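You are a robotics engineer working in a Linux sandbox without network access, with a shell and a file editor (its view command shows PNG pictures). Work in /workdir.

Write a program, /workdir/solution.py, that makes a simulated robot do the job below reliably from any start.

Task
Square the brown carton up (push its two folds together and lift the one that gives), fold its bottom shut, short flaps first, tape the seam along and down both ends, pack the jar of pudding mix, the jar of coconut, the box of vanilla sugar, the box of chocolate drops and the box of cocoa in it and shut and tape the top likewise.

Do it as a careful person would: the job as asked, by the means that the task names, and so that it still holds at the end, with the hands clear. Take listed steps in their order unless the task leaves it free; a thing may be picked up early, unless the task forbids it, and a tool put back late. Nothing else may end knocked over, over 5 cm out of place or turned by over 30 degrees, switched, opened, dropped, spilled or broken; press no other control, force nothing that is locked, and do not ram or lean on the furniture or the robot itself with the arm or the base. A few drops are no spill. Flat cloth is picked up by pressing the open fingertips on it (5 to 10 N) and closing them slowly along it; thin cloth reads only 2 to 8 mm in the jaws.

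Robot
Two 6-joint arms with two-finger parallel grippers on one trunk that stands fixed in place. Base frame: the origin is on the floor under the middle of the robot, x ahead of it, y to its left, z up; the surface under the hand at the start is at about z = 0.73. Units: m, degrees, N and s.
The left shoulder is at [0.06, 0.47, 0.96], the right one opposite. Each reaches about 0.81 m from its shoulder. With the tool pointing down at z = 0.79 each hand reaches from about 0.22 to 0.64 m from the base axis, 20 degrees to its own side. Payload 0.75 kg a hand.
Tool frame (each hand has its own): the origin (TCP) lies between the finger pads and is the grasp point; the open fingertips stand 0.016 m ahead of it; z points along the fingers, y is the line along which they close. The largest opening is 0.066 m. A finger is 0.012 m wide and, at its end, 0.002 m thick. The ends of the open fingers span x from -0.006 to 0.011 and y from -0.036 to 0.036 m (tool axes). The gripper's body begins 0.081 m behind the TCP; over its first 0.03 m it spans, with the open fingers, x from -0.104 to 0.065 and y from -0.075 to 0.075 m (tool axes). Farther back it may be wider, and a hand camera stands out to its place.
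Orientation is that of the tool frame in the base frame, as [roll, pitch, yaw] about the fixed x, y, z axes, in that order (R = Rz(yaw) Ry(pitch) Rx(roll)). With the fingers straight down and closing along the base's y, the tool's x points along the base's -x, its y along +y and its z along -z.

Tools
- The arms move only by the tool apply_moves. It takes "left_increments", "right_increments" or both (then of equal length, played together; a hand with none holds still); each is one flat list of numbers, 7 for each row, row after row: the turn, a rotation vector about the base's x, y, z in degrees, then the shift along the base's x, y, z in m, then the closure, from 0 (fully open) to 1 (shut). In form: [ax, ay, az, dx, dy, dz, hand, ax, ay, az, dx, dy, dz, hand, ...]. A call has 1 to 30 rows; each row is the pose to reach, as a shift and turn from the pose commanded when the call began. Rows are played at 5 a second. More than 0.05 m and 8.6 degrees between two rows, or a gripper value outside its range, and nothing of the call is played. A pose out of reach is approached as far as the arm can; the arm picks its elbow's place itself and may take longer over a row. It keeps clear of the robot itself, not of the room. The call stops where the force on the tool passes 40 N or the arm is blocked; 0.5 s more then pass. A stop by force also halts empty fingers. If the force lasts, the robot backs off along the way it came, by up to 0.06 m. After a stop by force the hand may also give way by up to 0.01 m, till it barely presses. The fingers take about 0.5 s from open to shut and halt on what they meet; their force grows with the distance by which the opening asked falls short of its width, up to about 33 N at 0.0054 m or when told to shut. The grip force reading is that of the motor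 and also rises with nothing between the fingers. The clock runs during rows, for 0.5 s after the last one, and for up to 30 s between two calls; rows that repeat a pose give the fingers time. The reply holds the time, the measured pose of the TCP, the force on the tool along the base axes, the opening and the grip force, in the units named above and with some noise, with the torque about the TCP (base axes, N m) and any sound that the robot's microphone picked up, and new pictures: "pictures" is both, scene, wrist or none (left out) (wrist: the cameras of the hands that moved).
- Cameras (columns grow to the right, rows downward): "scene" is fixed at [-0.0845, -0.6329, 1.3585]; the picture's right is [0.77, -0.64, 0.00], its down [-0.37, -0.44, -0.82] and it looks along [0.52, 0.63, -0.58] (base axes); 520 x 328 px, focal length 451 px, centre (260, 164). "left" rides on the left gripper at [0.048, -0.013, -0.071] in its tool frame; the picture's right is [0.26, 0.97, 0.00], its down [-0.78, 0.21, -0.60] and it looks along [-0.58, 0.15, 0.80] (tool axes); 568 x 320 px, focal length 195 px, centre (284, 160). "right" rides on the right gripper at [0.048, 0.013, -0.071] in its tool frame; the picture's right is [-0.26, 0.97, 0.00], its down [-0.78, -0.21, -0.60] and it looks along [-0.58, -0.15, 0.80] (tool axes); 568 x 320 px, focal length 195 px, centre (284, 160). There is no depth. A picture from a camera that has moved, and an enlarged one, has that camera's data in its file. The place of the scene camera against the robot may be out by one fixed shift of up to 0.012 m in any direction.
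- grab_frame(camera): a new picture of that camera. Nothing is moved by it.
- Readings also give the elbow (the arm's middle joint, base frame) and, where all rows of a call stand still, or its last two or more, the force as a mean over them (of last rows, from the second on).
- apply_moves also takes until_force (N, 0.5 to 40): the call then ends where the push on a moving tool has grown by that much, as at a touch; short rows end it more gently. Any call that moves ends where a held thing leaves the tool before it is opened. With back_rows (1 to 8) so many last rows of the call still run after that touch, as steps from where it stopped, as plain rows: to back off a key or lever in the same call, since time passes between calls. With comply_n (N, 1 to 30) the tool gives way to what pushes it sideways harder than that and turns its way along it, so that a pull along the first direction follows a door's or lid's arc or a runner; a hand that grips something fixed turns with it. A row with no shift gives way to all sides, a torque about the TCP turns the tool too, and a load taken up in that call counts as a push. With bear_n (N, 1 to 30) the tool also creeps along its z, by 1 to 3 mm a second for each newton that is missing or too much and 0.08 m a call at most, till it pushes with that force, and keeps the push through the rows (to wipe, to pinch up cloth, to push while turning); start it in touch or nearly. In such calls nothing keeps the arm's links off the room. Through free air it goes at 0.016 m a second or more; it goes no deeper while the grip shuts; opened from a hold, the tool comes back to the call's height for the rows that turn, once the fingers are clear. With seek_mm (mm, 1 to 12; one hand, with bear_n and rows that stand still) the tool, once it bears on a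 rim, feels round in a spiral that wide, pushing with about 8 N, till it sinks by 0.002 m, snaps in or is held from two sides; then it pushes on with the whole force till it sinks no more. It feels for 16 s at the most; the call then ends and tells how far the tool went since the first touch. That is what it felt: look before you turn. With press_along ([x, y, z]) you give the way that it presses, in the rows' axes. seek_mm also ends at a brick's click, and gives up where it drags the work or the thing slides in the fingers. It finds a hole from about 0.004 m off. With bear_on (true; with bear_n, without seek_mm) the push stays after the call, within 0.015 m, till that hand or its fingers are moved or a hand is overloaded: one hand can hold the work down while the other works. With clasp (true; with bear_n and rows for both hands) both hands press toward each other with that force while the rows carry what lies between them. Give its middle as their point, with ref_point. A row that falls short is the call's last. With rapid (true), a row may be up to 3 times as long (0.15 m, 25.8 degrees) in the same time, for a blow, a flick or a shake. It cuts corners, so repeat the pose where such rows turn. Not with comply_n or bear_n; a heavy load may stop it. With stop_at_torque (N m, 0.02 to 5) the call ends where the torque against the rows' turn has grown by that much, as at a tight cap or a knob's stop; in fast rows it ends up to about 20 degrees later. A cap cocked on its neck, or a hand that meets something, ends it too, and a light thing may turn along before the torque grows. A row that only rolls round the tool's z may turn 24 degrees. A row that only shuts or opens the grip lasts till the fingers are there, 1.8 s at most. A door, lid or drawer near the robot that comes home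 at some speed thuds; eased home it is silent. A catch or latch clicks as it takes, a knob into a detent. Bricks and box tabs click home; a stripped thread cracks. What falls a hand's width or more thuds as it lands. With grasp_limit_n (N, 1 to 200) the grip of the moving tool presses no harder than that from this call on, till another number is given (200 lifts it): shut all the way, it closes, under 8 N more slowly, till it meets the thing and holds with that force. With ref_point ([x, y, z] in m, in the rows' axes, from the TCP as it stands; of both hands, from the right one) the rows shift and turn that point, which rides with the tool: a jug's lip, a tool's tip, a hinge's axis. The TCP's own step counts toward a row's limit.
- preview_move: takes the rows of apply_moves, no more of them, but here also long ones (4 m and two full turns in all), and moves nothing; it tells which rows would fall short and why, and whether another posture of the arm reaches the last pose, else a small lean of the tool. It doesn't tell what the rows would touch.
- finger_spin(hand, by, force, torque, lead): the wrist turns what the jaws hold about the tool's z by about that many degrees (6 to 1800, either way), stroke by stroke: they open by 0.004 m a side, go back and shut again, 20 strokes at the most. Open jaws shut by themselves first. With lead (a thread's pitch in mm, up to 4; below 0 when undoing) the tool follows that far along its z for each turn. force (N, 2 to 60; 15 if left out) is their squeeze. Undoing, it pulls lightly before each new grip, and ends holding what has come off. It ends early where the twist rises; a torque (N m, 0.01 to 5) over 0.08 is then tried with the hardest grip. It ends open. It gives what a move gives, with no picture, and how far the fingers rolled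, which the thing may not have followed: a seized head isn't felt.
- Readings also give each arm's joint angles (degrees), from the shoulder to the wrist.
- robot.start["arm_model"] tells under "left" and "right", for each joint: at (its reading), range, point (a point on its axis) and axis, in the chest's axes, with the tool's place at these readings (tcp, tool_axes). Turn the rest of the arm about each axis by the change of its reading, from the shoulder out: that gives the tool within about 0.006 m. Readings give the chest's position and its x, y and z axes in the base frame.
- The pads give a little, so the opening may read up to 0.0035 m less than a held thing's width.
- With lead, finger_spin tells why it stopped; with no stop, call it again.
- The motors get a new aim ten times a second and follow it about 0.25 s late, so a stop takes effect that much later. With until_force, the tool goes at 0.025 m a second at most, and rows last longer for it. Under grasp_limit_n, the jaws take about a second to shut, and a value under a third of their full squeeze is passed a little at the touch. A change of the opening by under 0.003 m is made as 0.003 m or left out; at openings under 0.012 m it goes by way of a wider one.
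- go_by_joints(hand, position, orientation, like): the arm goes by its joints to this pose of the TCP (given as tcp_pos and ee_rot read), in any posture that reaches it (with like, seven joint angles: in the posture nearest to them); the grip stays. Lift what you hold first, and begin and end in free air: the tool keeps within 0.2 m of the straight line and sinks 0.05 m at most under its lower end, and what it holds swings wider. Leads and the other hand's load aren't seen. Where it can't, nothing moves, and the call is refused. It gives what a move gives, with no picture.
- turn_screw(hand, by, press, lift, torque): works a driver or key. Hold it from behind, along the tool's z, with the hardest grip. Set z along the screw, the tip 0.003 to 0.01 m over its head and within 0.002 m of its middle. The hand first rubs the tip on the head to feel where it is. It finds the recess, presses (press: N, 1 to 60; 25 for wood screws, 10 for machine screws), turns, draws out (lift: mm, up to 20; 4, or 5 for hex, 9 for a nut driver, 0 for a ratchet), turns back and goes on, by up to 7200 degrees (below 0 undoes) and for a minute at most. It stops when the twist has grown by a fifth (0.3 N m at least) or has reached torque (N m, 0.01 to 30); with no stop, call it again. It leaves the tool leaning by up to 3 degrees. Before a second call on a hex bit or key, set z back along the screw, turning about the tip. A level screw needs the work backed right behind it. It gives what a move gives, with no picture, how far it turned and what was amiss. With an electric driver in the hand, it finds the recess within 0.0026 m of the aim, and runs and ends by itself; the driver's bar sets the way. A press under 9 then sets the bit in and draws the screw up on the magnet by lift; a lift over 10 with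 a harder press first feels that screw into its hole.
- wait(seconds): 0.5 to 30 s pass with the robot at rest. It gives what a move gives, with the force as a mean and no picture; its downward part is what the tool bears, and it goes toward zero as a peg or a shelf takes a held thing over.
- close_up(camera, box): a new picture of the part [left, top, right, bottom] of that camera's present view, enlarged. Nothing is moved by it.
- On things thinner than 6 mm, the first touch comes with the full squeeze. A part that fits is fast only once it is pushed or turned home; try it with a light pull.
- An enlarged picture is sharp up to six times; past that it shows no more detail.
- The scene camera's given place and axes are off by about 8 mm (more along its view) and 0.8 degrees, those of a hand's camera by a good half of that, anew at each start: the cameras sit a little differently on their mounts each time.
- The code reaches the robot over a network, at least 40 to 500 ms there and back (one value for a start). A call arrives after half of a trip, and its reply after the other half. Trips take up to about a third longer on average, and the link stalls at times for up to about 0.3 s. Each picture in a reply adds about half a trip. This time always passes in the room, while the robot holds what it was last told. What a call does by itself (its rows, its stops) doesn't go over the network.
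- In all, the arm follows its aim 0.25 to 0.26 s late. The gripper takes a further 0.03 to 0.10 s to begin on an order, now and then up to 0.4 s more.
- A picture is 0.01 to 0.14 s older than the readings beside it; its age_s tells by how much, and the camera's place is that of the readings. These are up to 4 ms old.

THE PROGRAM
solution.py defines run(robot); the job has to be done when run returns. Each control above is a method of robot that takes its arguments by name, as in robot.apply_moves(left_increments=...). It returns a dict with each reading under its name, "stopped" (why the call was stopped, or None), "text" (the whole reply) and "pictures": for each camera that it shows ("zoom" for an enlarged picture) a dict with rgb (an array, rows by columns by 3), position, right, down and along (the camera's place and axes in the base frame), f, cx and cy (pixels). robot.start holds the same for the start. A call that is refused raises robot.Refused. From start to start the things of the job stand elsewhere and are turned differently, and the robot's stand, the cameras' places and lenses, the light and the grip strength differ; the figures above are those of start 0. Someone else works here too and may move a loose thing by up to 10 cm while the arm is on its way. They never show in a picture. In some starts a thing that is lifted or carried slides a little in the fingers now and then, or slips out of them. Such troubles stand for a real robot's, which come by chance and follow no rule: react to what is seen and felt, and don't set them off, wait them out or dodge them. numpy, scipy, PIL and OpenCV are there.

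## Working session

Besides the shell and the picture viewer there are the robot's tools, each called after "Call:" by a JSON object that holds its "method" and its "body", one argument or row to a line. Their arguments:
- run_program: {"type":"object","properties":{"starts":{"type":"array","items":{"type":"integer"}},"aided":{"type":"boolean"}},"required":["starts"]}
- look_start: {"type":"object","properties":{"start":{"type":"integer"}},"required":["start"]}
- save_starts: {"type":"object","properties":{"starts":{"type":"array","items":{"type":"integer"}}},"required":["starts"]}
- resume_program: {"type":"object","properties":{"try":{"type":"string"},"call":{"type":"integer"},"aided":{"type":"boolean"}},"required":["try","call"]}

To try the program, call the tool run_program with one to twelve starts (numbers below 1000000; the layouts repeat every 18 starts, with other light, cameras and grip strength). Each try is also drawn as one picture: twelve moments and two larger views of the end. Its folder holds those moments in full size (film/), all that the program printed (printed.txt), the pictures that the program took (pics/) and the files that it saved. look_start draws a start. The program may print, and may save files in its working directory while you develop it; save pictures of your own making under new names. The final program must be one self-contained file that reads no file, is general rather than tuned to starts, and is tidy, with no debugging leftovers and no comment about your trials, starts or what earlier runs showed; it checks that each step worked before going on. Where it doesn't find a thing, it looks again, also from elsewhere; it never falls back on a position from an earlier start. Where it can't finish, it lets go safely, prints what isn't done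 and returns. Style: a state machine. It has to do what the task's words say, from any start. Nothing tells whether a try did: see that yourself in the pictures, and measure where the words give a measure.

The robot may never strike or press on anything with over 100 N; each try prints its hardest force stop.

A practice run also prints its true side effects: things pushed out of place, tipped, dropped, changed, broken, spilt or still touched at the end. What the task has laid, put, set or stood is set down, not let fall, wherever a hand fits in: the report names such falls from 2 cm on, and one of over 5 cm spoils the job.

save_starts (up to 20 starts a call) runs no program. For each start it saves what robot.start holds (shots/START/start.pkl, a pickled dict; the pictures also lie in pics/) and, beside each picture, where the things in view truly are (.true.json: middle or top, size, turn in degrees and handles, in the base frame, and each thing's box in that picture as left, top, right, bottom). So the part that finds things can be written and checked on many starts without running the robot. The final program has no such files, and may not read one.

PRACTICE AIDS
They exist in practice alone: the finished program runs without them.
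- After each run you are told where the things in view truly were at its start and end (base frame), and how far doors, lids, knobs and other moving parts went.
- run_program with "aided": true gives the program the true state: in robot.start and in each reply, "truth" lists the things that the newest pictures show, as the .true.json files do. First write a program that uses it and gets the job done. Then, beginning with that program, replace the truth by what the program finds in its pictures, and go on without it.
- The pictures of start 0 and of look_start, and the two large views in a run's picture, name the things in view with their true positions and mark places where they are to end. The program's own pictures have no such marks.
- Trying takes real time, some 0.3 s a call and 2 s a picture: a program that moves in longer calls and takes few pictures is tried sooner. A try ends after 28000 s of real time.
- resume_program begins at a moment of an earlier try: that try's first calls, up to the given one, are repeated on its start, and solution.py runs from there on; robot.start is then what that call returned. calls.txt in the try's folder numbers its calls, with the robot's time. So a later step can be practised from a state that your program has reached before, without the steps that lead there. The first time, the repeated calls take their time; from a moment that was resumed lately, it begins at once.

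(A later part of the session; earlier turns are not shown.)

```bash
cd /workdir; cat src/a_geom.py src/b_rig.py
```

```text
"""Squares up a flat carton, shuts and tapes its bottom, packs it, and shuts and tapes its top.

Lengths are in metres and angles in degrees. The job is a state machine (class Job): each state
looks, acts, checks what it did and names the next state.
"""
import itertools
from dataclasses import dataclass, field
from functools import cache, cached_property
from typing import NamedTuple

import cv2
import numpy as np
from scipy.ndimage import map_coordinates
from scipy.spatial.transform import Rotation

LEFT, RIGHT = HANDS = ('left', 'right')
OTHER = {LEFT: RIGHT, RIGHT: LEFT}
X, Y, Z = np.eye(3)
DOWN = np.diag([-1., 1, -1])
TABLE = 0.73


class Trouble(Exception):
    """A step did not go as planned."""


# ---------------------------------------------------------------- geometry

def sin(angle):
    return np.sin(np.radians(angle))


def cos(angle):
    return np.cos(np.radians(angle))


def wrap(angle, period=360):
    return (angle + period / 2) % period - period / 2


def norm(vector):
    return np.sqrt(np.dot(vector, vector))


def unit(vector):
    return np.asarray(vector, float) / norm(vector)


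def heading(vector):
    return np.degrees(np.arctan2(vector[1], vector[0]))


def about(axis, angle):
    matrix, i, j = np.eye(3), (axis + 1) % 3, (axis + 2) % 3
    matrix[i, i] = matrix[j, j] = cos(angle)
    matrix[j, i] = sin(angle)
    matrix[i, j] = -matrix[j, i]
    return matrix


def Rx(angle):
    return about(0, angle)


def Ry(angle):
    return about(1, angle)


def Rz(angle):
    return about(2, angle)


def turn(vector):
    return cv2.Rodrigues(np.radians(np.asarray(vector, float)))[0]


def turn_of(matrix):
    return np.degrees(Rotation.from_matrix(matrix).as_rotvec())


def frame(pointing, closing):
    """Tool axes from the way the fingers point and, roughly, the line along which they close."""
    z = unit(pointing)
    y = unit(closing - z * (closing @ z))
    return np.column_stack([np.cross(y, z), y, z])


def tool(azimuth, dip, roll=0):
    """Tool axes pointing along an azimuth, `dip` below level; unrolled, the camera is underneath."""
    return Rz(azimuth) @ Ry(dip - 90) @ DOWN @ Rz(roll)


def on_table(x, y):
    return np.array([x, y, TABLE])


CUBE = np.array(list(itertools.product((0., 1.), repeat=3)))


def slab(origin, a, b, c):
    return origin + CUBE @ np.array([a, b, c])


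def block(low, high):
    return slab(np.array(low), *np.diag(np.subtract(high, low)))


def drum(x, y, radius, low, high):
    return np.array([[x + radius * cos(a), y + radius * sin(a), z]
                     for a in range(0, 360, 20) for z in (low, high)])


class Box(NamedTuple):
    """An obstacle."""
    centre: np.ndarray
    axes: np.ndarray
    half: np.ndarray


def standing_box(x, y, yaw, half_length, half_width, height):
    return Box(on_table(x, y) + Z * height / 2, Rz(yaw), np.array([half_length, half_width, height / 2]))


def box_gap(balls, boxes):
    """Least distance between balls (rows of x, y, z, radius) and boxes."""
    centre, axes, half = (np.array(part) for part in zip(*boxes))
    out = np.abs((balls[None, :, :3] - centre[:, None]) @ axes) - half[:, None]
    return (np.linalg.norm(np.maximum(out, 0), axis=2) + np.minimum(out.max(2), 0) - balls[:, 3]).min()


def ball_gap(a, b):
    return (np.linalg.norm(a[:, None, :3] - b[None, :, :3], axis=2) - a[:, None, 3] - b[None, :, 3]).min()


def moved(balls, p, R):
    return np.c_[p + balls[:, :3] @ R.T, balls[:, 3]]


# ---------------------------------------------------------------- the arms' kinematics and shape

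SHOULDER = {LEFT: np.array([0.06, 0.47, 0.96]), RIGHT: np.array([0.06, -0.47, 0.96])}
MIRROR = {LEFT: -1, RIGHT: 1}
UPPER_ARM, CRANK, FOREARM, HAND = 0.305941, 11.3099, 0.3, 0.1997
RANGE = np.array([[-175, 175], [-104, 70], [22, 178], [-175, 175], [-105, 126], [-175, 175]], float)
FLANGE = np.array([[0., 0, 1], [0, 1, 0], [-1, 0, 0]])
OPEN = 0.066
FINGERTIP = np.array([0.0025, 0, 0.016])
FINGER_TAPER = 0.455


class Links(NamedTuple):
    p: np.ndarray
    R: np.ndarray
    elbow: np.ndarray
    wrist: np.ndarray
    axes: np.ndarray


def links(hand, q):
    side = MIRROR[hand]
    base = Rz(side * q[0])
    elbow = SHOULDER[hand] + base @ Ry(q[1] + CRANK)[:, 2] * UPPER_ARM
    forearm = base @ Ry(q[1] + q[2] - 90)
    wrist = elbow + forearm[:, 0] * FOREARM
    rolled = forearm @ Rx(side * q[3])
    last = rolled @ Ry(q[4]) @ Rx(side * q[5])
    axes = np.array([side * Z, base[:, 1], base[:, 1], side * forearm[:, 0], rolled[:, 1], side * last[:, 0]])
    return Links(wrist + last[:, 0] * HAND, last @ FLANGE, elbow, wrist, axes)


def jacobian(hand, arm):
    """Shift (m) and turn (rad) of the tool for each radian of each joint."""
    levers = arm.p - np.array([SHOULDER[hand]] * 2 + [arm.elbow] + [arm.wrist] * 3)
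    return np.vstack([np.cross(arm.axes, levers).T, arm.axes.T])


def joints_for(hand, p, R, near=None):
    """Joint angles for a tool pose, nearest to `near` if that is given; None if out of reach."""
    side, wrist = MIRROR[hand], p - R[:, 2] * HAND - SHOULDER[hand]
    span = norm(wrist)
    if not 0.1 < span < UPPER_ARM + FOREARM - 1e-4:
        return None
    at_shoulder = np.degrees(np.arccos((UPPER_ARM ** 2 + span ** 2 - FOREARM ** 2) / (2 * UPPER_ARM * span)))
    at_elbow = np.degrees(np.arccos((UPPER_ARM ** 2 + FOREARM ** 2 - span ** 2) / (2 * UPPER_ARM * FOREARM)))
    q2, q3 = heading([wrist[2], norm(wrist[:2])]) - at_shoulder - CRANK, 180 - at_elbow + CRANK
    rest = (Rz(heading(wrist)) @ Ry(q2 + q3 - 90)).T @ R @ FLANGE.T
    q4, q6 = heading([-rest[2, 0], rest[1, 0]]), heading([rest[0, 2], rest[0, 1]])
    q5 = np.degrees(np.arccos(np.clip(rest[0, 0], -1, 1)))
    q = np.array([side * heading(wrist), q2, q3, side * q4, q5, side * q6])
    if near is None:
        return q
    both = [q, q * [1, 1, 1, 1, -1, 1] + [0, 0, 0, 180, 0, 180]]
    for each in both:
        each[3::2] = near[3::2] + wrap(each[3::2] - near[3::2])
    return min(both, key=lambda each: np.abs(each - near).sum())


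def follow(hand, p, R, last):
    """Joint angles for the next pose of a path; the forearm's roll is damped at a straight wrist."""
    q = joints_for(hand, p, R, last)
    if q is None or (abs(q[3] - last[3]) < 12 and abs(q[4]) > 3):
        return q
    q, damping = last.copy(), np.diag([0, 0, 0, 0.12, 0, 0])
    for _ in range(6):
        arm = links(hand, q)
        slopes = jacobian(hand, arm) * np.repeat([np.radians(1000), 1], 3)[:, None]
        wanted = np.r_[(p - arm.p) * 1000, turn_of(R @ arm.R.T), damping @ (last - q)]
        q = q + np.linalg.lstsq(np.vstack([slopes, damping]), wanted, rcond=None)[0]
    return q


def margin(q):
    """Degrees left to the nearest end of a joint's useful range."""
    return -99. if q is None else min((q - RANGE[:, 0]).min(), (RANGE[:, 1] - q).min())


def easy(q):
    """Whether a posture is a plain one, in front of the robot."""
    return margin(q) > 8 and -20 < q[0] < 100 and q[1] > -30 and q[2] < 150 and abs(q[3]) < 100 and q[4] > 15


@cache
def hand_balls(width_mm):
    """The gripper as balls in its tool frame."""
    balls = []
    for z in np.arange(0.012, -0.08, -0.008):
        thick = min(0.002 + (0.016 - z) * 0.4, 0.036)
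        balls += [[0.003, side * (width_mm / 1000 + thick) / 2, z, max(thick / 2, 0.005)] for side in (-1, 1)]
    balls += [[x, y, -0.096, 0.017] for x in (-0.012, 0.012) for y in np.linspace(-0.06, 0.06, 7)]
    balls += [[x, y, z, 0.02] for y in (-0.008, 0.008)
              for x, z in ((-0.05, -0.115), (-0.068, -0.105), (-0.087, -0.105), (-0.08, -0.125))]
    balls += [[x, y, z, 0.018] for y in (-0.013, 0.013) for x, z in ((0.05, -0.078), (0.04, -0.098))]
    return np.array(balls + [[0, 0, z, 0.04] for z in (-0.13, -0.16, -0.2)])


def arm_balls(hand, q, width):
    arm, along = links(hand, q), np.linspace(0, 1, 8)[1:, None]
    bones = np.vstack([arm.wrist + (arm.elbow - arm.wrist) * along,
                       arm.elbow + (SHOULDER[hand] - arm.elbow) * along[:-2]])
    return np.vstack([moved(hand_balls(round(width * 1000)), arm.p, arm.R), np.c_[bones, np.full(12, 0.04)]])


class Goal(NamedTuple):
    """Where a hand is to go; what is None stays as it is. `push` is the force it is to exert."""
    p: np.ndarray = None
    R: np.ndarray = None
    width: float = None
    push: np.ndarray = None


def tips(point, R, width=0., push=None):
    """The goal that puts the middle between the fingertips at a point."""
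    return Goal(point - R @ FINGERTIP, R, width, push)


def finger(point, R, width=OPEN, push=None):
    """The goal that puts the tip of the finger on the tool's -y side at a point."""
    return tips(point + R[:, 1] * width / 2, R, width, push)


def shifted(goal, shift):
    return goal._replace(p=goal.p + shift)
# ---------------------------------------------------------------- moving the arms

# How far each joint trails its aim: by friction, by more friction and by sag for each metre of the
# leverage that the arm's weight has on it, and by giving way to each N m of a push.
FRICTION, MORE_FRICTION = np.array([0.22, 0.42, 0.42, 0.2, 0.28, 0.25]), np.array([0, 0.62, 0.16, 1, 0, 0])
SAG, GIVE = np.array([0, 1.2, 0.5, 2.5, 1.3, 0]), np.array([0.25, 0.2, 0.2, 0.75, 0.5, 5.5])
FURNITURE = [Box(np.array([0.5, 0, TABLE - 0.25]), np.eye(3), np.array([1, 2, 0.245])),
             Box(np.array([0, 0, 0.6]), np.eye(3), np.array([0.183, 1, 0.24]))]


class Arm:
    """One arm's plan in true joint angles, and the aim that brings its soft joints there."""

    def __init__(self, hand, reading):
        self.hand = hand
        self.zero = np.zeros(6)       # true joint angles less the read ones
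        self.width = OPEN
        self.load = np.zeros((0, 4))  # what it carries, as balls in the tool frame
        self.lever = np.zeros(3)      # where it pushes, in the tool frame
        self.adopt(reading)

    def read_joints(self, reading):
        return np.delete(reading[self.hand + '_joint angles'], 2)

    def read_pose(self, reading):
        return (np.array(reading[self.hand + '_tcp_pos']),
                Rotation.from_euler('xyz', reading[self.hand + '_ee_rot'], degrees=True).as_matrix())

    def adopt(self, reading):
        """Plan on from where the arm stands."""
        self.sent = self.read_pose(reading)
        self.q = self.read_joints(reading) + self.zero
        self.p, self.R = links(self.hand, self.q)[:2]
        self.way, self.bias, self.push = np.zeros(6), np.zeros(6), np.zeros(3)

    def rezero(self, zero):
        self.q, self.zero = self.q + zero - self.zero, zero
        self.p, self.R = links(self.hand, self.q)[:2]

    def row(self, q):
        """The pose to command, and the closure, for the arm to come to q and exert its push."""
        self.way = np.clip(self.way + (q - self.q) / 0.15, -1, 1)
        self.q, arm = q, links(self.hand, q)
        slopes = jacobian(self.hand, arm)
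        torque = np.r_[self.push, np.cross(arm.R @ self.lever, self.push)] @ slopes
        leverage = -slopes[2]
        leverage[1:3] += np.cross([arm.elbow + arm.wrist - 2 * SHOULDER[self.hand], arm.wrist - arm.elbow], -Z) @ arm.axes[1]
        trail = self.way * (FRICTION + MORE_FRICTION * np.abs(leverage)) - SAG * leverage + GIVE * torque
        aim = links(self.hand, q - self.zero + trail + self.bias)
        return aim.p, aim.R, float(np.clip(1 - self.width / OPEN, 0, 1))

    def balls(self, q, width=None):
        body = arm_balls(self.hand, q, self.width if width is None else width)
        return np.vstack([body, moved(self.load, *links(self.hand, q)[:2])]) if len(self.load) else body


class Rig:
    """Both arms, and what they have to keep clear of."""

    def __init__(self, robot):
        self.robot = robot
        self.reading = dict(robot.start)
        self.arm = {hand: Arm(hand, robot.start) for hand in HANDS}
        self.obstacles = {}
        self.heard = ''

    def call(self, control, **arguments):
        try:
            reply = getattr(self.robot, control)(**arguments)
        except self.robot.Refused as refusal:
            raise Trouble(f'{control} was refused: {refusal}')
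        self.reading.update(reply)
        self.heard += ' '.join(line for line in reply['text'].split('\n') if line.startswith('heard'))
        return reply

    def wait(self, seconds):
        self.call('wait', seconds=seconds)

    def joints(self, hand):
        return self.arm[hand].read_joints(self.reading) + self.arm[hand].zero

    def pose(self, hand):
        """Where the tool truly is."""
        arm = self.arm[hand]
        p, R = arm.read_pose(self.reading)
        read, true = links(hand, arm.read_joints(self.reading)), links(hand, self.joints(hand))
        return true.p + p - read.p, true.R @ read.R.T @ R

    def tip(self, hand):
        p, R = self.pose(hand)
        return p + R @ FINGERTIP

    def opening(self, hand):
        return self.reading[hand + '_opening']

    def send(self, rows, **options):
        """Plays rows (hand -> list of pose and closure), cutting up those that are too long."""
        short, at = {hand: [] for hand in rows}, {hand: self.arm[hand].sent for hand in rows}
        for row in zip(*rows.values()):
            steps = {hand: (p - at[hand][0], turn_of(R @ at[hand][1].T), closure)
                     for hand, (p, R, closure) in zip(rows, row)}
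            count = int(max(max(norm(shift) / 0.048, norm(spin) / 8.3) for shift, spin, _ in steps.values())) + 1
            for hand, (shift, spin, closure) in steps.items():
                short[hand] += [(at[hand][0] + shift * k / count, turn(spin * k / count) @ at[hand][1], closure)
                                for k in range(1, count + 1)]
                at[hand] = short[hand][-1][:2]
        for first in range(0, max(map(len, short.values())), 30):
            increments = {}
            for hand, path in short.items():
                arm, part = self.arm[hand], path[first:first + 30]
                increments[hand + '_increments'] = [float(value) for p, R, closure in part for value in
                                                    (*turn_of(R @ arm.sent[1].T), *(p - arm.sent[0]), closure)]
                arm.sent = part[-1][:2]
            reply = self.call('apply_moves', **increments, pictures='none', **options)
            if reply['stopped'] or 'as far as the arm can' in reply['text']:
                for hand in rows:
                    self.arm[hand].adopt(reply)
                raise Trouble(reply['stopped'] or 'a pose was out of reach')

    def go(self, *keys, step=0.025, spin=5, rows=1, settle=0, **options):
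        """Straight lines through keys (hand -> Goal), at `step` and `spin` a row at most."""
        path = {hand: [] for hand in HANDS if any(hand in key for key in keys)}
        before = {hand: dict(vars(self.arm[hand])) for hand in path}
        for key in keys:
            legs, count = {}, rows
            for hand in path:
                arm = self.arm[hand]
                goal = key.get(hand, Goal(push=arm.push))
                p, R = arm.p if goal.p is None else goal.p, arm.R if goal.R is None else goal.R
                push = np.zeros(3) if goal.push is None else goal.push
                legs[hand] = arm.p, p - arm.p, arm.R, turn_of(R @ arm.R.T), arm.push, push - arm.push
                arm.p, arm.R, arm.width = p, R, arm.width if goal.width is None else goal.width
                count = max(count, int(np.ceil(max(norm(legs[hand][1]) / step, norm(legs[hand][3]) / spin))))
            for part, (hand, leg) in itertools.product(np.arange(1, count + 1) / count, legs.items()):
                arm, (p, shift, R, roll, push, more) = self.arm[hand], leg
                q = follow(hand, p + shift * part, turn(roll * part) @ R, arm.q)
                if margin(q) < min(0, margin(arm.q) - 0.01):
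                    for each in path:
                        vars(self.arm[each]).update(before[each])
                    raise Trouble(f'the {hand} arm cannot follow its path')
                arm.push = push + more * part
                path[hand].append(arm.row(q))
        self.send(path, **options)
        for _ in range(settle):
            self.settle(*path)

    def settle(self, *hands):
        """Takes up what the joints have fallen short by; for hands that touch nothing."""
        hands = [hand for hand in hands if norm(self.pose(hand)[0] - self.arm[hand].p) > 0.0012]
        for hand in hands:
            arm = self.arm[hand]
            short = np.clip(arm.q - self.joints(hand), -2, 2)
            arm.bias = arm.bias + short * 0.6
            arm.way = np.clip(arm.way + np.where(np.abs(short) > 0.15, np.sign(short), 0), -1, 1)
        if hands:
            self.send({hand: [self.arm[hand].row(self.arm[hand].q)] for hand in hands})

    def by(self, hand, shift, width=None):
        return {hand: Goal(self.arm[hand].p + shift, width=width)}

    def grip(self, hand, width, **options):
        self.go({hand: Goal(width=width, push=self.arm[hand].push)}, rows=3, **options)
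        return self.opening(hand)

    def anchor(self, hand):
        """At the start and after a stop the motors' aim is not the measured pose; this ties the two."""
        arm = self.arm[hand]
        q = arm.q - arm.zero
        aim = links(hand, q)
        self.call('go_by_joints', hand=hand, position=aim.p.tolist(), like=np.insert(q, 2, 0).tolist(),
                  orientation=Rotation.from_matrix(aim.R).as_euler('xyz', degrees=True).tolist())
        arm.adopt(self.reading)
        arm.sent = aim.p, aim.R

    def room(self, hand, q, other=None, width=None, ignore=()):
        """How near the arm at q comes to an obstacle or to the balls of the other arm."""
        balls = self.arm[hand].balls(q, width)
        gap = box_gap(balls, FURNITURE + [box for name, box in self.obstacles.items() if name not in ignore])
        return gap if other is None else min(gap, ball_gap(balls[::2], other[::2]) - 0.01)

    def route(self, hand, goal, other):
        """A free way in joint space to the joint angles `goal`, with two bends at most."""
        start, dice = self.arm[hand].q, np.random.default_rng(0)
        ends = [(links(hand, q).p, self.room(hand, q, other) - 0.003) for q in (start, goal)]

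        def free(a, b):
            count = int(np.abs((b - a) / [4, 4, 4, 8, 8, 10]).max()) + 1
            for part in (dice.permutation(count) + 0.5) / count:
                q = a + (b - a) * part
                at = links(hand, q).p
                if self.room(hand, q, other) < min(0.03, *(gap + 0.2 * norm(at - p) for p, gap in ends)):
                    return False
            return True

        ways = [[start, goal]]
        for i in range(500):
            bend = dice.normal(size=6) * [15, 15, 20, 20, 20, 20] * (0.3 + i / 300) - [0, 12, 0, 0, 0, 0]
            parts = [dice.uniform(0.1, 0.9)] if i % 2 else [0.1, 0.9]
            via = [start + (goal - start) * part + bend for part in parts]
            if all(margin(q) > 5 and q[4] > 10 for q in via):
                ways.append([start, *via, goal])
        for way in sorted(ways, key=lambda way: np.abs(np.diff(way, axis=0) * [2, 2, 2, 1, 1, 1]).max(1).sum()):
            if all(free(a, b) for a, b in zip(way, way[1:])):
                return self.paced(hand, way)
        raise Trouble(f'the {hand} arm finds no free way')

    def paced(self, hand, way):
        """The joint angles of each row along a way."""
        path, pace = [], 0.7 if len(self.arm[hand].load) else 1
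        for a, b in zip(way, way[1:]):
            poses = [links(hand, a + (b - a) * part) for part in np.linspace(0, 1, 6)]
            most = max(max(norm(m.p - n.p) / 0.04, norm(turn_of(m.R @ n.R.T)) / 7.8) for m, n in zip(poses, poses[1:]))
            count = int(max(5 * most, np.abs(b - a).max() / 13) / pace) + 1
            path += [a + (b - a) * k / count for k in range(1, count + 1)]
        return path

    def travel(self, goals, settle=0):
        """Takes hands (hand -> Goal) through free air, both at once where that is safe."""
        ends = {hand: joints_for(hand, goal.p, goal.R) for hand, goal in goals.items()}
        for hand, goal in goals.items():
            if margin(ends[hand]) < 0:
                raise Trouble(f'the {hand} arm cannot reach its goal')
            arm = self.arm[hand]
            arm.width, arm.bias, arm.push = arm.width if goal.width is None else goal.width, np.zeros(6), np.zeros(3)
        at = {hand: self.arm[hand].balls(self.arm[hand].q) for hand in HANDS}
        order = sorted(goals, key=lambda hand: -ball_gap(self.arm[hand].balls(ends[hand]), at[OTHER[hand]]))
        paths = {}
        for hand in order:
            paths[hand] = self.route(hand, ends[hand], at[OTHER[hand]])
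            at[hand] = self.arm[hand].balls(ends[hand])
        if len(order) == 2:
            first, second = order
            for lag in range(0, len(paths[first]) + 4, 4):
                late = [self.arm[second].q] * lag + paths[second]
                pairs = zip(paths[first][1::2], (late + late[-1:] * len(paths[first]))[1::2])
                if all(ball_gap(self.arm[first].balls(a)[::2], self.arm[second].balls(b)[::2]) > 0.05 for a, b in pairs):
                    break
            paths[second] = late
        count = max(map(len, paths.values()))
        rows = {hand: [self.arm[hand].row(q) for q in (path + path[-1:] * count)[:count]] for hand, path in paths.items()}
        for hand in goals:
            self.arm[hand].p, self.arm[hand].R = links(hand, ends[hand])[:2]
        self.send(rows)
        for hand in goals:
            if np.abs(self.joints(hand) - ends[hand]).max() > 8:
                self.arm[hand].adopt(self.reading)
                raise Trouble(f'the {hand} arm ended in another posture')
        for _ in range(settle):
            self.settle(*goals)

    def rate(self, hand, goals, ignore=(), other=None):
        """The least room (m) along a path of goals, and its least margin (degrees) to a joint's end or a straight wrist."""
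        q, room, spare = None, np.inf, np.inf
        for goal in goals:
            last, q = q, joints_for(hand, goal.p, goal.R, q)
            if margin(q) < 0 or (last is not None and np.abs(q - last)[3] > 70):
                return -1., -99.
            room, spare = min(room, self.room(hand, q, other, goal.width, ignore)), min(spare, margin(q), abs(q[4]))
        return room, spare
```

```bash
cd /workdir; cat src/c_vis.py
```

```text
# ---------------------------------------------------------------- seeing

LENS = {LEFT: np.array([0.048, -0.013, -0.071]), RIGHT: np.array([0.048, 0.013, -0.071])}
LENS_AXES = {LEFT: np.array([[.2567, .9665, 0], [-.7748, .206, -.5977], [-.5778, .153, .8017]]),
             RIGHT: np.array([[-.2567, .9665, 0], [-.7748, -.206, -.5977], [-.5778, -.153, .8017]])}
WRIST_FOCAL, WRIST_PICTURE = 195., (568, 320)
# How far joint zeros, a camera's place and its turn may be out.
HAND_SPREAD = np.array([1, 0.5, 0.5, 2.5, 2, 2] + [0.004] * 3 + [0.45] * 3)
SCENE_SPREAD = np.array([0.012] * 3 + [0.8] * 3)
# The outlines of the fingers, shut and open, in the left hand's picture.
FINGER_OUTLINES = [([(290, 113), (190, 140), (110, 115), (20, 230), (20, 330), (290, 330)],
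                    [(234, 95), (130, 92), (0, 85), (-50, 230), (-50, 330), (145, 330)]),
                   ([(284, 113), (385, 175), (440, 175), (540, 230), (540, 330), (284, 330)],
                    [(335, 128), (480, 185), (540, 200), (620, 230), (620, 330), (350, 330)])]
STAND_EDGE = np.array([[0.135, y, 0.8, 0.03] for y in np.arange(-0.7, 0.7, 0.04)])
# The range of hue, and the least strength, of each colour.
COLOURS = {'brown': (30, 70, 0.26), 'yellow': (66, 105, 0.26), 'red': (-35, 27, 0.2), 'green': (105, 200, 0.12),
           'warm': (-30, 75, 0.26)}
CELL = 0.004


def soft(value, low, high, width):
    return np.clip(np.minimum(value - low, high - value) / width + 0.5, 0, 1)


def sample(image, at):
    return map_coordinates(image, [at[..., 1], at[..., 0]], order=1, mode='nearest')


def finger_mask(hand, opening):
    mask = np.zeros(WRIST_PICTURE[::-1], np.uint8)
    for shut, wide in FINGER_OUTLINES:
        outline = np.array(shut) + np.subtract(wide, shut) * opening / OPEN
        if hand == RIGHT:
            outline[:, 0] = WRIST_PICTURE[0] - outline[:, 0]
        cv2.fillPoly(mask, [outline.astype(np.int32)], 1)
    return cv2.dilate(mask, np.ones((7, 7), np.uint8))


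def lens_pose(hand, q, errors):
    """Place and axes of a hand's camera, from the read joint angles and the hand's errors."""
    arm = links(hand, q + errors[:6])
    return arm.p + arm.R @ (LENS[hand] + errors[6:9]), LENS_AXES[hand] @ (arm.R @ turn(errors[9:])).T


def project(points, pose, focal=WRIST_FOCAL, centre=np.divide(WRIST_PICTURE, 2)):
    local = (points - pose[0]) @ pose[1].T
    return local[..., :2] / np.maximum(local[..., 2:], 1e-3) * focal + centre - 0.5, local[..., 2]


def gaze(hand, target, azimuth, dip, distance, roll=0):
    """The goal from which a hand's camera sees the target just over its open fingertips."""
    ray = tool(azimuth, dip, roll)
    R = ray @ Ry(22)
    return Goal(target - ray[:, 2] * distance - R @ LENS[hand], R, OPEN)


class View:
    """A picture, with the robot's own parts masked out."""
    weight, spacing, inset = 1, 6, 0.5

    def __init__(self, camera, picture, rig, errors):
        self.camera, self.rgb = camera, picture['rgb']
        self.focal, self.centre = picture['f'], np.array([picture['cx'], picture['cy']])
        self.given = np.array(picture['position']), np.array([picture[k] for k in ('right', 'down', 'along')])
        self.blind = np.zeros(self.rgb.shape[:2], np.uint8)
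        self.scores = {}
        balls = [STAND_EDGE] + [rig.arm[hand].balls(rig.joints(hand)) for hand in HANDS if hand != camera]
        if camera in HANDS:
            self.q, self.opening = rig.arm[camera].read_joints(rig.reading), rig.opening(camera)
            self.blind = finger_mask(camera, self.opening)
            balls.append(moved(rig.arm[camera].load, *rig.pose(camera)))
        self.pose = self.corrected(errors)
        balls = np.vstack(balls)
        for at, depth, radius in zip(*self.project(balls[:, :3]), balls[:, 3]):
            if depth > 0.03 and np.abs(at).max() < 2000:
                cv2.circle(self.blind, at.astype(int).tolist(), int(1.3 * radius * self.focal / depth) + 3, 1, -1)

    def corrected(self, errors):
        p, axes = self.given
        if self.camera not in HANDS:
            return p + errors[:3], turn(errors[3:]) @ axes
        read, true = lens_pose(self.camera, self.q, np.zeros(12)), lens_pose(self.camera, self.q, errors)
        return true[0] + p - read[0], axes @ np.linalg.solve(read[1], true[1])

    def project(self, points, pose=None):
        return project(points, pose or self.pose, self.focal, self.centre)

    @cached_property
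    def colours(self):
        """Hue, strength of colour and brightness of each pixel, freed of the light's cast."""
        light = cv2.GaussianBlur(self.rgb.astype(np.float32), (0, 0), 0.7) + 4
        ratios, bright = -np.diff(np.log(light), axis=2), light.max(2)
        grey = (np.abs(ratios).max(2) < 0.2) & (bright > 70) & (bright < 245) & (self.blind == 0)
        if grey.sum() > 500:
            ratios -= np.median(ratios[grey], axis=0)
        hue = wrap(np.degrees(np.arctan2(ratios[..., 1], ratios[..., 0])) - 80) + 80
        return hue, np.hypot(ratios[..., 0], ratios[..., 1]), bright

    def score(self, colour):
        """How much each pixel is of that colour, from 0 to 1."""
        if colour not in self.scores:
            hue, strength, bright = self.colours
            if colour == 'bare':
                rough = cv2.morphologyEx(np.log(bright), cv2.MORPH_GRADIENT, np.ones((3, 3), np.uint8))
                plain = np.maximum(soft(strength, -1, 0.25, 0.1), soft(hue, 35, 72, 6) * soft(strength, 0, 0.9, 0.1))
                self.scores[colour] = plain * soft(rough, -1, 0.3, 0.1) * (bright > 45)
            else:
                low, high, least = COLOURS[colour]
                score = soft(hue, low, high, 10) * soft(strength, least, 9, least / 2)
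                gaps = np.ones((1, 1) if colour in ('brown', 'warm') else (5, 5), np.uint8)
                self.scores[colour] = cv2.morphologyEx(score, cv2.MORPH_CLOSE, gaps)
        return self.scores[colour]


class FingerView(View):
    """A hand's open fingertips, dark against the mean of many pictures, seen in its tool frame."""
    weight, spacing, inset = 3, 3, 0

    def __init__(self, views):
        self.camera, self.focal, self.centre = views[0].camera, views[0].focal, views[0].centre
        grey = np.mean([view.rgb.mean(2) for view in views], axis=0)
        dark, light = np.percentile(grey[100:200, 150:420], 20), np.median(grey[90:170, 250:320])
        self.dark = np.clip((light - grey) / (light - dark) * 1.6 - 0.4, 0, 1)
        self.blind = np.ones_like(views[0].blind)
        self.blind[70:200, 150:420] = 0
        inner = np.mean([view.opening for view in views]) / 2 + 0.0005
        sections = (0.016, 0.005, 0.0003), (-0.024, 0.0129, 0.0185)
        self.parts = [np.array([[0.0031 + x, side * (inner + y), z] for z, half, thick in sections
                                for x in (-half, half) for y in (0, thick)]) for side in (-1, 1)]

    def corrected(self, errors):
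        return LENS[self.camera] + errors[6:9], LENS_AXES[self.camera] @ turn(errors[9:]).T

    def score(self, colour):
        return self.dark


class Edges(NamedTuple):
    """Points of a model's outline, each between two of its corners, and where a picture shows them."""
    first: np.ndarray
    second: np.ndarray
    share: np.ndarray
    outward: np.ndarray
    found: np.ndarray
    sought: int

    def misses(self, view, pose, corners):
        points = corners[self.first] * (1 - self.share) + corners[self.second] * self.share
        return ((view.project(points, pose)[0] - self.found) * self.outward).sum(1)


def find_edges(view, pose, parts, colour, reach):
    """Seeks the outline of convex parts in a picture, up to `reach` pixels to either side."""
    size, corners = np.array(view.blind.shape[::-1]), np.vstack(parts)
    pixels, depth = view.project(corners, pose)
    covered, rows, begin = np.zeros_like(view.blind), [np.zeros((0, 5))], 0
    for part in parts:
        own = np.arange(begin, begin + len(part))
        begin += len(part)
        if depth[own].min() < 0.02:
            continue
        hull = own[cv2.convexHull(pixels[own].astype(np.float32), returnPoints=False).ravel()]
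        cv2.fillConvexPoly(covered, np.round(pixels[hull] * 16).astype(np.int32), 1, shift=4)
        for a, b in zip(hull, np.roll(hull, -1)):
            side = pixels[b] - pixels[a]
            count = int(min(norm(side), 600) / view.spacing + 0.8)
            if count:
                outward = unit([side[1], -side[0]])
                outward *= np.sign(outward @ (pixels[a] - pixels[own].mean(0)))
                rows.append(np.c_[np.tile([a, b, *outward], (count, 1)), (np.arange(count) + 0.5) / count])
    rows = np.vstack(rows)
    a, b, outward, share = rows[:, 0].astype(int), rows[:, 1].astype(int), rows[:, 2:4], rows[:, 4:]
    at = view.project(corners[a] * (1 - share) + corners[b] * share, pose)[0]
    keep = (((at > 2) & (at < size - 3)).all(1) & (sample(view.blind, at) == 0)
            & (sample(covered, at + outward * 2) == 0) & (sample(covered, at + outward * 5) == 0))
    a, b, outward, share, at = a[keep], b[keep], outward[keep], share[keep], at[keep]
    offsets = np.arange(-reach - 4, reach + 4.1)
    lines = at[:, None] + outward[:, None] * offsets[:, None]
    sums = np.cumsum(sample(view.score(colour), lines), axis=1)
    drop = (sums[:, 3:-5] - sums[:, :-8] - sums[:, 7:-1] + sums[:, 4:-4]) / 3
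    hidden = (sample(view.blind, lines) > 0) | ((lines < 1) | (lines > size - 2)).any(2)
    drop[hidden[:, 4:-4] | hidden[:, 1:-7] | hidden[:, 7:-1]] = 0
    best = np.argmax(drop * (1 - 0.3 * (offsets[4:-4] / reach) ** 2), axis=1)
    keep, offset = drop[np.arange(len(best)), best] > 0.4, offsets[4:-4][best]
    lines = at[:, None] + outward[:, None] * (offset[:, None] + np.arange(-2.5, 2.6))[..., None]
    slope = np.maximum(-np.diff(sample(view.score(colour), lines), axis=1), 0) + 1e-6
    found = at + outward * (offset + slope @ np.arange(-2, 2.1) / slope.sum(1) + view.inset)[:, None]
    return Edges(a[keep], b[keep], share[keep], outward[keep], found[keep], len(at))


class Fit(NamedTuple):
    x: np.ndarray
    quality: float     # the share of the visible outline that the pictures bear out
    doubt: np.ndarray  # the standard error of each number


def fit(views, model, x, spread, colour, reaches):
    """Fits the numbers x, known to within `spread`; model(x) gives parts and camera pose for each view."""
    x, spread = np.array(x, float), np.array(spread, float)
    guess, quality, normal = x.copy(), 0., np.eye(len(x))
    for reach in reaches:
        edges = [find_edges(view, pose, parts, colour, reach) for view, (parts, pose) in zip(views, model(x))]

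        def misses(x):
            return np.concatenate([edge.misses(view, pose, np.vstack(parts))
                                   for view, edge, (parts, pose) in zip(views, edges, model(x))])

        miss = misses(x)
        if len(miss) < 8:
            return Fit(x, 0., spread)
        slopes = np.array([(misses(x + nudge) - miss) * 100 for nudge in np.diag(spread) / 100]).T
        trust = np.concatenate([np.full(len(edge.first), view.weight) for view, edge in zip(views, edges)])
        change, scale = np.zeros(len(x)), max(0.8, reach / 6)
        for _ in range(6):
            weights = trust / (scale ** 2 + (miss + slopes @ change) ** 2) / 9
            normal = slopes.T @ (slopes * weights[:, None]) + np.eye(len(x))
            change = np.linalg.solve(normal, -slopes.T @ (weights * miss) - (x - guess) / spread)
        x = x + change * spread
        quality = (np.abs(miss + slopes @ change) < 1.8).sum() / sum(edge.sought for edge in edges)
    return Fit(x, quality, np.sqrt(np.diag(np.linalg.inv(normal))) * spread)


def placed(parts, x, y, yaw):
    return [on_table(x, y) + part @ Rz(yaw).T for part in parts]


def fit_shape(views, shape, x, spread, colour, reaches):
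    """Fits x, y, yaw and whatever else shape() takes."""
    def model(x):
        parts = placed(shape(*x[3:]), *x[:3])
        return [(parts, view.pose) for view in views]
    return fit(views, model, x, spread, colour, reaches)


class Chart:
    """How much of a colour the views show, on average, in each cell of a level plane."""

    def __init__(self, views, colour, height, area):
        self.corner = np.array([area[0], area[2]])
        self.xy = np.stack(np.meshgrid(np.arange(*area[:2], CELL), np.arange(*area[2:], CELL)), axis=2)
        points = np.dstack([self.xy, np.full(self.xy.shape[:2], TABLE + height)])
        total, self.seen = 0, 0
        for view in views:
            pixels, depth = view.project(points)
            pixels = np.clip(pixels, -9, 2000).astype(np.float32)
            weight = cv2.remap(1 - view.blind, pixels, None, cv2.INTER_NEAREST) * (depth > 0.03) / (np.abs(depth) + 0.2)
            total = total + weight * cv2.remap(view.score(colour).astype(np.float32), pixels, None, cv2.INTER_LINEAR)
            self.seen = self.seen + weight
        self.share = (total / np.maximum(self.seen, 1e-6)).astype(np.float32)

    def matches(self, parts, yaws, count=1):
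        """The places (x, y, yaw, contrast) where the parts' footprint stands out best from its rim."""
        half = int(np.linalg.norm(np.vstack(parts)[:, :2], axis=1).max() / CELL) + 5
        contrast = []
        for yaw in yaws:
            inside = np.zeros((len(parts), 2 * half + 1, 2 * half + 1), np.uint8)
            for mask, part in zip(inside, placed(parts, 0, 0, yaw)):
                outline = cv2.convexHull(np.round((part[:, :2] / CELL + half) * 16).astype(np.int32))
                cv2.fillConvexPoly(mask, outline, 1, shift=4)
            rim = cv2.dilate(inside.max(0), np.ones((7, 7), np.uint8)) - inside.max(0)
            kernel = np.mean([mask / mask.sum() for mask in inside], axis=0) - 0.6 * rim / rim.sum()
            contrast.append(cv2.filter2D(self.share, -1, kernel, borderType=cv2.BORDER_CONSTANT))
        best, which, places = np.max(contrast, axis=0), np.argmax(contrast, axis=0), []
        for _ in range(count):
            cell = np.unravel_index(best.argmax(), best.shape)
            places.append(np.array([*self.xy[cell], yaws[which[cell]], best[cell]]))
            best[np.linalg.norm(self.xy - self.xy[cell], axis=2) < 0.04] = -1
        return places

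    def around(self, x, y, radius):
        return self.share[np.linalg.norm(self.xy - [x, y], axis=2) < radius]


class Sight:
    """The cameras, and the errors of their mounts and of the arms' joint zeros."""

    def __init__(self, rig):
        self.rig = rig
        self.errors = {LEFT: np.zeros(12), RIGHT: np.zeros(12), 'scene': np.zeros(6)}

    def look(self, *cameras):
        return [View(camera, self.rig.call('grab_frame', camera=camera)['pictures'][camera], self.rig,
                     self.errors[camera]) for camera in cameras]

    def telling_goals(self, hand, outline, count):
        """Goals whose pictures of an outline on the table together tell most about a hand's errors."""
        dice, mask, middle, options = np.random.default_rng(1), finger_mask(hand, OPEN), outline.mean(0), []
        spread = np.r_[HAND_SPREAD, 0.01, 0.01, 1]

        def picture(q, x):
            points = middle + (outline - middle) @ Rz(x[14]).T + [x[12], x[13], 0]
            return project(points, lens_pose(hand, q, x[:12]))[0]

        for _ in range(3000):
            goal = gaze(hand, middle + np.r_[dice.uniform(-0.07, 0.07, 2), 0],
                        heading(middle - SHOULDER[hand]) + dice.uniform(-60, 60), dice.uniform(25, 80),
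                        dice.uniform(0.2, 0.42), dice.uniform(-110, 110))
            q = joints_for(hand, goal.p, goal.R)
            if not easy(q) or self.rig.room(hand, q) < 0.03:
                continue
            pixels = picture(q, np.zeros(15))
            seen = ((pixels > 4) & (pixels < np.subtract(WRIST_PICTURE, 4))).all(1) & (sample(mask, pixels) == 0)
            if seen.mean() > 0.55:
                slopes = np.array([(picture(q, nudge) - pixels)[seen].ravel() * 50 for nudge in np.diag(spread) / 100])
                options.append((slopes @ slopes.T, q, goal))
            if len(options) == 120:
                break
        known, chosen = np.eye(15), []
        for _ in range(min(count, len(options))):
            chosen.append(options.pop(np.argmax([np.linalg.slogdet(known + gain)[1] for gain, _, _ in options])))
            known += chosen[-1][0]
        start = self.rig.arm[hand].q
        tour = min(itertools.permutations(chosen), key=lambda tour: np.abs(
            np.diff([start] + [q for _, q, _ in tour], axis=0)).max(1, initial=0).sum())
        return [goal for _, _, goal in tour]

    def calibrate(self, views, parts, place):
        """Finds the errors together with the place (x, y, yaw) of a known brown shape."""
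        fingers = [FingerView([view for view in views if view.camera == hand]) for hand in HANDS]

        def errors(x):
            return {LEFT: x[3:15], RIGHT: x[15:27], 'scene': x[27:]}

        def model(x):
            shape = placed(parts, *x[:3])
            return [(getattr(view, 'parts', shape), view.corrected(errors(x)[view.camera])) for view in views + fingers]

        found = fit(views + fingers, model, np.r_[place[:3], np.zeros(30)],
                    np.r_[0.04, 0.04, 6, HAND_SPREAD, HAND_SPREAD, SCENE_SPREAD], 'brown', [30, 20, 14, 9, 6, 4, 3])
        if found.quality < 0.6:
            raise Trouble('the pictures of the carton do not agree')
        self.errors = errors(found.x)
        for hand in HANDS:
            self.rig.arm[hand].rezero(self.errors[hand][:6])
        for view in views:
            view.pose = view.corrected(self.errors[view.camera])
        return found.x[:3]


# ---------------------------------------------------------------- the things

CARD, FLAP, LENGTH, WIDTH = 0.0035, 0.075, 0.22, 0.15
LEAFLET_LEAN = 32


def lying_carton(opened=2.):
    """The carton on its front wall, opened by an angle: x runs along its folds, y to the left."""
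    rising, facing = Z * sin(opened) - Y * cos(opened), Y * sin(opened) + Z * cos(opened)
    corner = Z * CARD - Y * LENGTH / 2 - X * 0.1255
    walls = [(corner, Y * LENGTH, -Z, 0), (corner + rising * WIDTH, Y * LENGTH, Z, 0),
             (corner + Y * LENGTH, rising * WIDTH, facing, CARD), (corner, rising * WIDTH, -facing, CARD)]
    return [slab(origin + X * inset, X * (0.251 - 2 * inset), across, outward * CARD)
            for origin, across, outward, inset in walls]


@dataclass
class Thing:
    """Something on the table, found by the colour of the parts that mark it."""
    name: str
    colour: str
    size: tuple
    marks: list
    level: float
    yaws: range
    waist: float = None       # its width where it is held
    balls: np.ndarray = None  # its shape, to keep clear when it is carried
    place: np.ndarray = None

    def __post_init__(self):
        length, width, height = self.size
        if self.balls is None:
            self.waist = width
            self.balls = np.array([[x * (length / 2 - 0.018), y * (width / 2 - 0.018), z, 0.02]
                                   for x in (-1, 1) for y in (-1, 1) for z in (0.02, height - 0.02)])

    @property
    def turns(self):
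        """Whether its yaw matters."""
        return len(self.yaws) > 1

    def box(self):
        return standing_box(*self.place, self.size[0] / 2, self.size[1] / 2, self.size[2])

    def fit(self, views, place):
        """The best fit near a place; if it is poor, other yaws are tried."""
        best = None
        for more in (0, 90, 30, -30, 60, -60) if self.yaws[-1] > 90 else (0, 10, -10) if self.turns else (0,):
            found = fit_shape(views, lambda: self.marks, np.add(place, [0, 0, more]), [0.01, 0.01, 12], self.colour,
                              [14, 9, 6, 4, 3])
            best = found if best is None or found.quality > best.quality else best
            if best.quality > 0.85:
                break
        return best

    def candidates(self, views, area, count=1):
        """Fitted places, the likeliest first."""
        fits, level = [], [mark for mark in self.marks if mark[:, 2].min() < self.level]
        for *place, contrast in Chart(views, self.colour, self.level, area).matches(level, self.yaws, count):
            if contrast > 0.15 or not fits:
                found = self.fit(views, place)
                fits.append(found._replace(quality=found.quality * min(1, contrast / 0.4)))
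        return sorted(fits, key=lambda found: -found.quality)


def jar(name):
    return Thing(name, 'yellow', (0.054, 0.054, 0.066), [drum(0, 0, 0.0259, 0.057, 0.066)], 0.062, range(1))


def packet(name, colour, length, width, height):
    shape = block([-length / 2, -width / 2, 0], [length / 2, width / 2, height])
    return Thing(name, colour, (length, width, height), [shape], height * 0.8, range(0, 180, 10))


def goods():
    """In the order of packing."""
    return [jar('jar of pudding mix'), jar('jar of coconut'), packet('box of vanilla sugar', 'yellow', 0.07, 0.04, 0.036),
            packet('box of chocolate drops', 'red', 0.08, 0.045, 0.038), packet('box of cocoa', 'green', 0.052, 0.045, 0.062)]


def tape_gun():
    """Lying on its side; x runs from the handle to the head."""
    handle = block([-0.1535, -0.0286, 0.015], [-0.025, -0.0066, 0.043])
    balls = ([[x, -0.0176, 0.029, 0.016] for x in np.linspace(-0.14, -0.03, 6)]
             + [[0.033 + 0.03 * cos(a), 0.01 + 0.03 * sin(a), 0.029, 0.028] for a in range(0, 360, 45)]
             + [[x, y, z, 0.014] for x, y in ((0.141, -0.05), (0.125, -0.03), (0.1, -0.025)) for z in (0.015, 0.043)])
    return Thing('tape gun', 'warm', (0.31, 0.13, 0.055), [handle, drum(0.033, 0.01, 0.053, 0.005, 0.053)],
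                 0.04, range(-180, 180, 6), 0.022, np.array(balls))


def leaflet():
    """Leaning back from its foot, and marked by its three darkest pictures."""
    pictures = ([(0.194, 0.235), (0.111, 0.201), (0.111, 0.145), (0.194, 0.183)],
                [(-0.004, 0.085), (-0.039, 0.106), (-0.094, 0.085), (-0.091, 0.053), (-0.059, 0.033), (-0.006, 0.057)],
                [(-0.105, 0.097), (-0.195, 0.097), (-0.195, 0.035), (-0.105, 0.035)])
    marks = [np.array([[0, y, z] for y, z in outline]) @ Ry(LEAFLET_LEAN).T for outline in pictures]
    return Thing('leaflet', 'brown', (0.19, 0.42, 0.265), marks, 0.057, range(-40, 41, 5))


def around(place, radius):
    return place[0] - radius, place[0] + radius, place[1] - radius, place[1] + radius


def standing_carton(wall_top, shear=0., short_a=0., short_b=0., long_a=0., long_b=0.):
    """The carton on one end, x along its seam; flaps 'a' are at +x and +y, 'b' opposite."""
    along, across = X * (LENGTH / 2 + CARD), (Y + X * np.radians(shear)) * (WIDTH / 2 + CARD)
    parts = [slab(-along - across, 2 * along, 2 * across, Z * wall_top)]
    for out, half, hinge, height, angle in ((X, across, along, -CARD, short_a), (-X, across, -along, -CARD, short_b),
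                                            (Y, along, across, 0, long_a), (-Y, along, -across, 0, long_b)):
        half = half - unit(half) * (CARD + 0.002)
        parts.append(slab(hinge - out * CARD - half + Z * (wall_top + height), 2 * half,
                          (Z * cos(angle) - out * sin(angle)) * FLAP, (out * cos(angle) + Z * sin(angle)) * CARD))
    return parts


class Carton:
    """What is known of the carton: how it rests, and the numbers of its shape and place."""
    HINGE = {'bottom up': 0.176, 'upright': 0.103}

    def __init__(self, rest, numbers):
        self.rest, self.numbers = rest, np.array(numbers, float)

    @property
    def origin(self):
        return on_table(*self.numbers[:2])

    @property
    def yaw(self):
        return self.numbers[2]

    @property
    def axes(self):
        return Rz(self.yaw)

    @property
    def hinge(self):
        """The height of the upper long flaps' creases."""
        return self.HINGE[self.rest]

    def at(self, x, y, z):
        return self.origin + self.axes @ [x, y, z]

    def angle(self, out):
        """How far the upper flap on the side `out` is folded."""
        return self.numbers[4 + np.argmax(np.array([X, -X, Y, -Y]) @ out)]

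    def flap_axes(self, out, angle):
        """For the upper flap on the side `out`, folded by an angle: the way to its edge, and its outer normal."""
        out = self.axes @ out
        return Z * cos(angle) - out * sin(angle), out * cos(angle) + Z * sin(angle)

    def on_flap(self, out, angle, reach, over=0.):
        """The point of that flap `reach` from the middle of its crease, and `over` its middle plane."""
        crease = self.at(out[0] * (LENGTH + CARD) / 2, out[1] * (WIDTH + CARD) / 2, self.hinge - abs(out[0]) * CARD)
        return crease + np.dot([reach, over], self.flap_axes(out, angle))

    def shape(self, *numbers):
        if self.rest == 'on its side':
            return [(part - Z * 0.0525) @ Ry(-90) + Z * 0.1135 for part in standing_carton(self.HINGE['upright'], *numbers)]
        return lying_carton(*numbers) if self.rest == 'lying' else standing_carton(self.hinge, *numbers)

    def corners(self):
        return np.vstack(self.shape(*self.numbers[3:]))

    def box(self):
        low, high = self.corners().min(0), self.corners().max(0)
        return Box(self.at(*(low + high) / 2), self.axes, (high - low) / 2)

    def measure(self, views, spread):
        """Fits the numbers to pictures, searching more widely if the carton is not where it was."""
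        spread = np.r_[0.015, 0.015, 5, spread]
        found = fit_shape(views, self.shape, self.numbers, spread, 'brown', [20, 12, 7, 4, 3])
        if found.quality < 0.7:
            level = min(self.box().half[2], 0.08)
            places = Chart(views, 'brown', level, around(self.numbers, 0.36)).matches(
                [self.corners()], self.yaw + np.arange(-60, 61, 6), 3)
            for *place, _ in places:
                again = fit_shape(views, self.shape, np.r_[place, self.numbers[3:]], spread * 2, 'brown',
                                  [30, 20, 12, 7, 4, 3])
                found = max(found, again, key=lambda each: each.quality)
        good = found.quality > 0.55 and max(found.doubt[:2]) < 0.003
        if good:
            self.numbers = found.x
        return good
```

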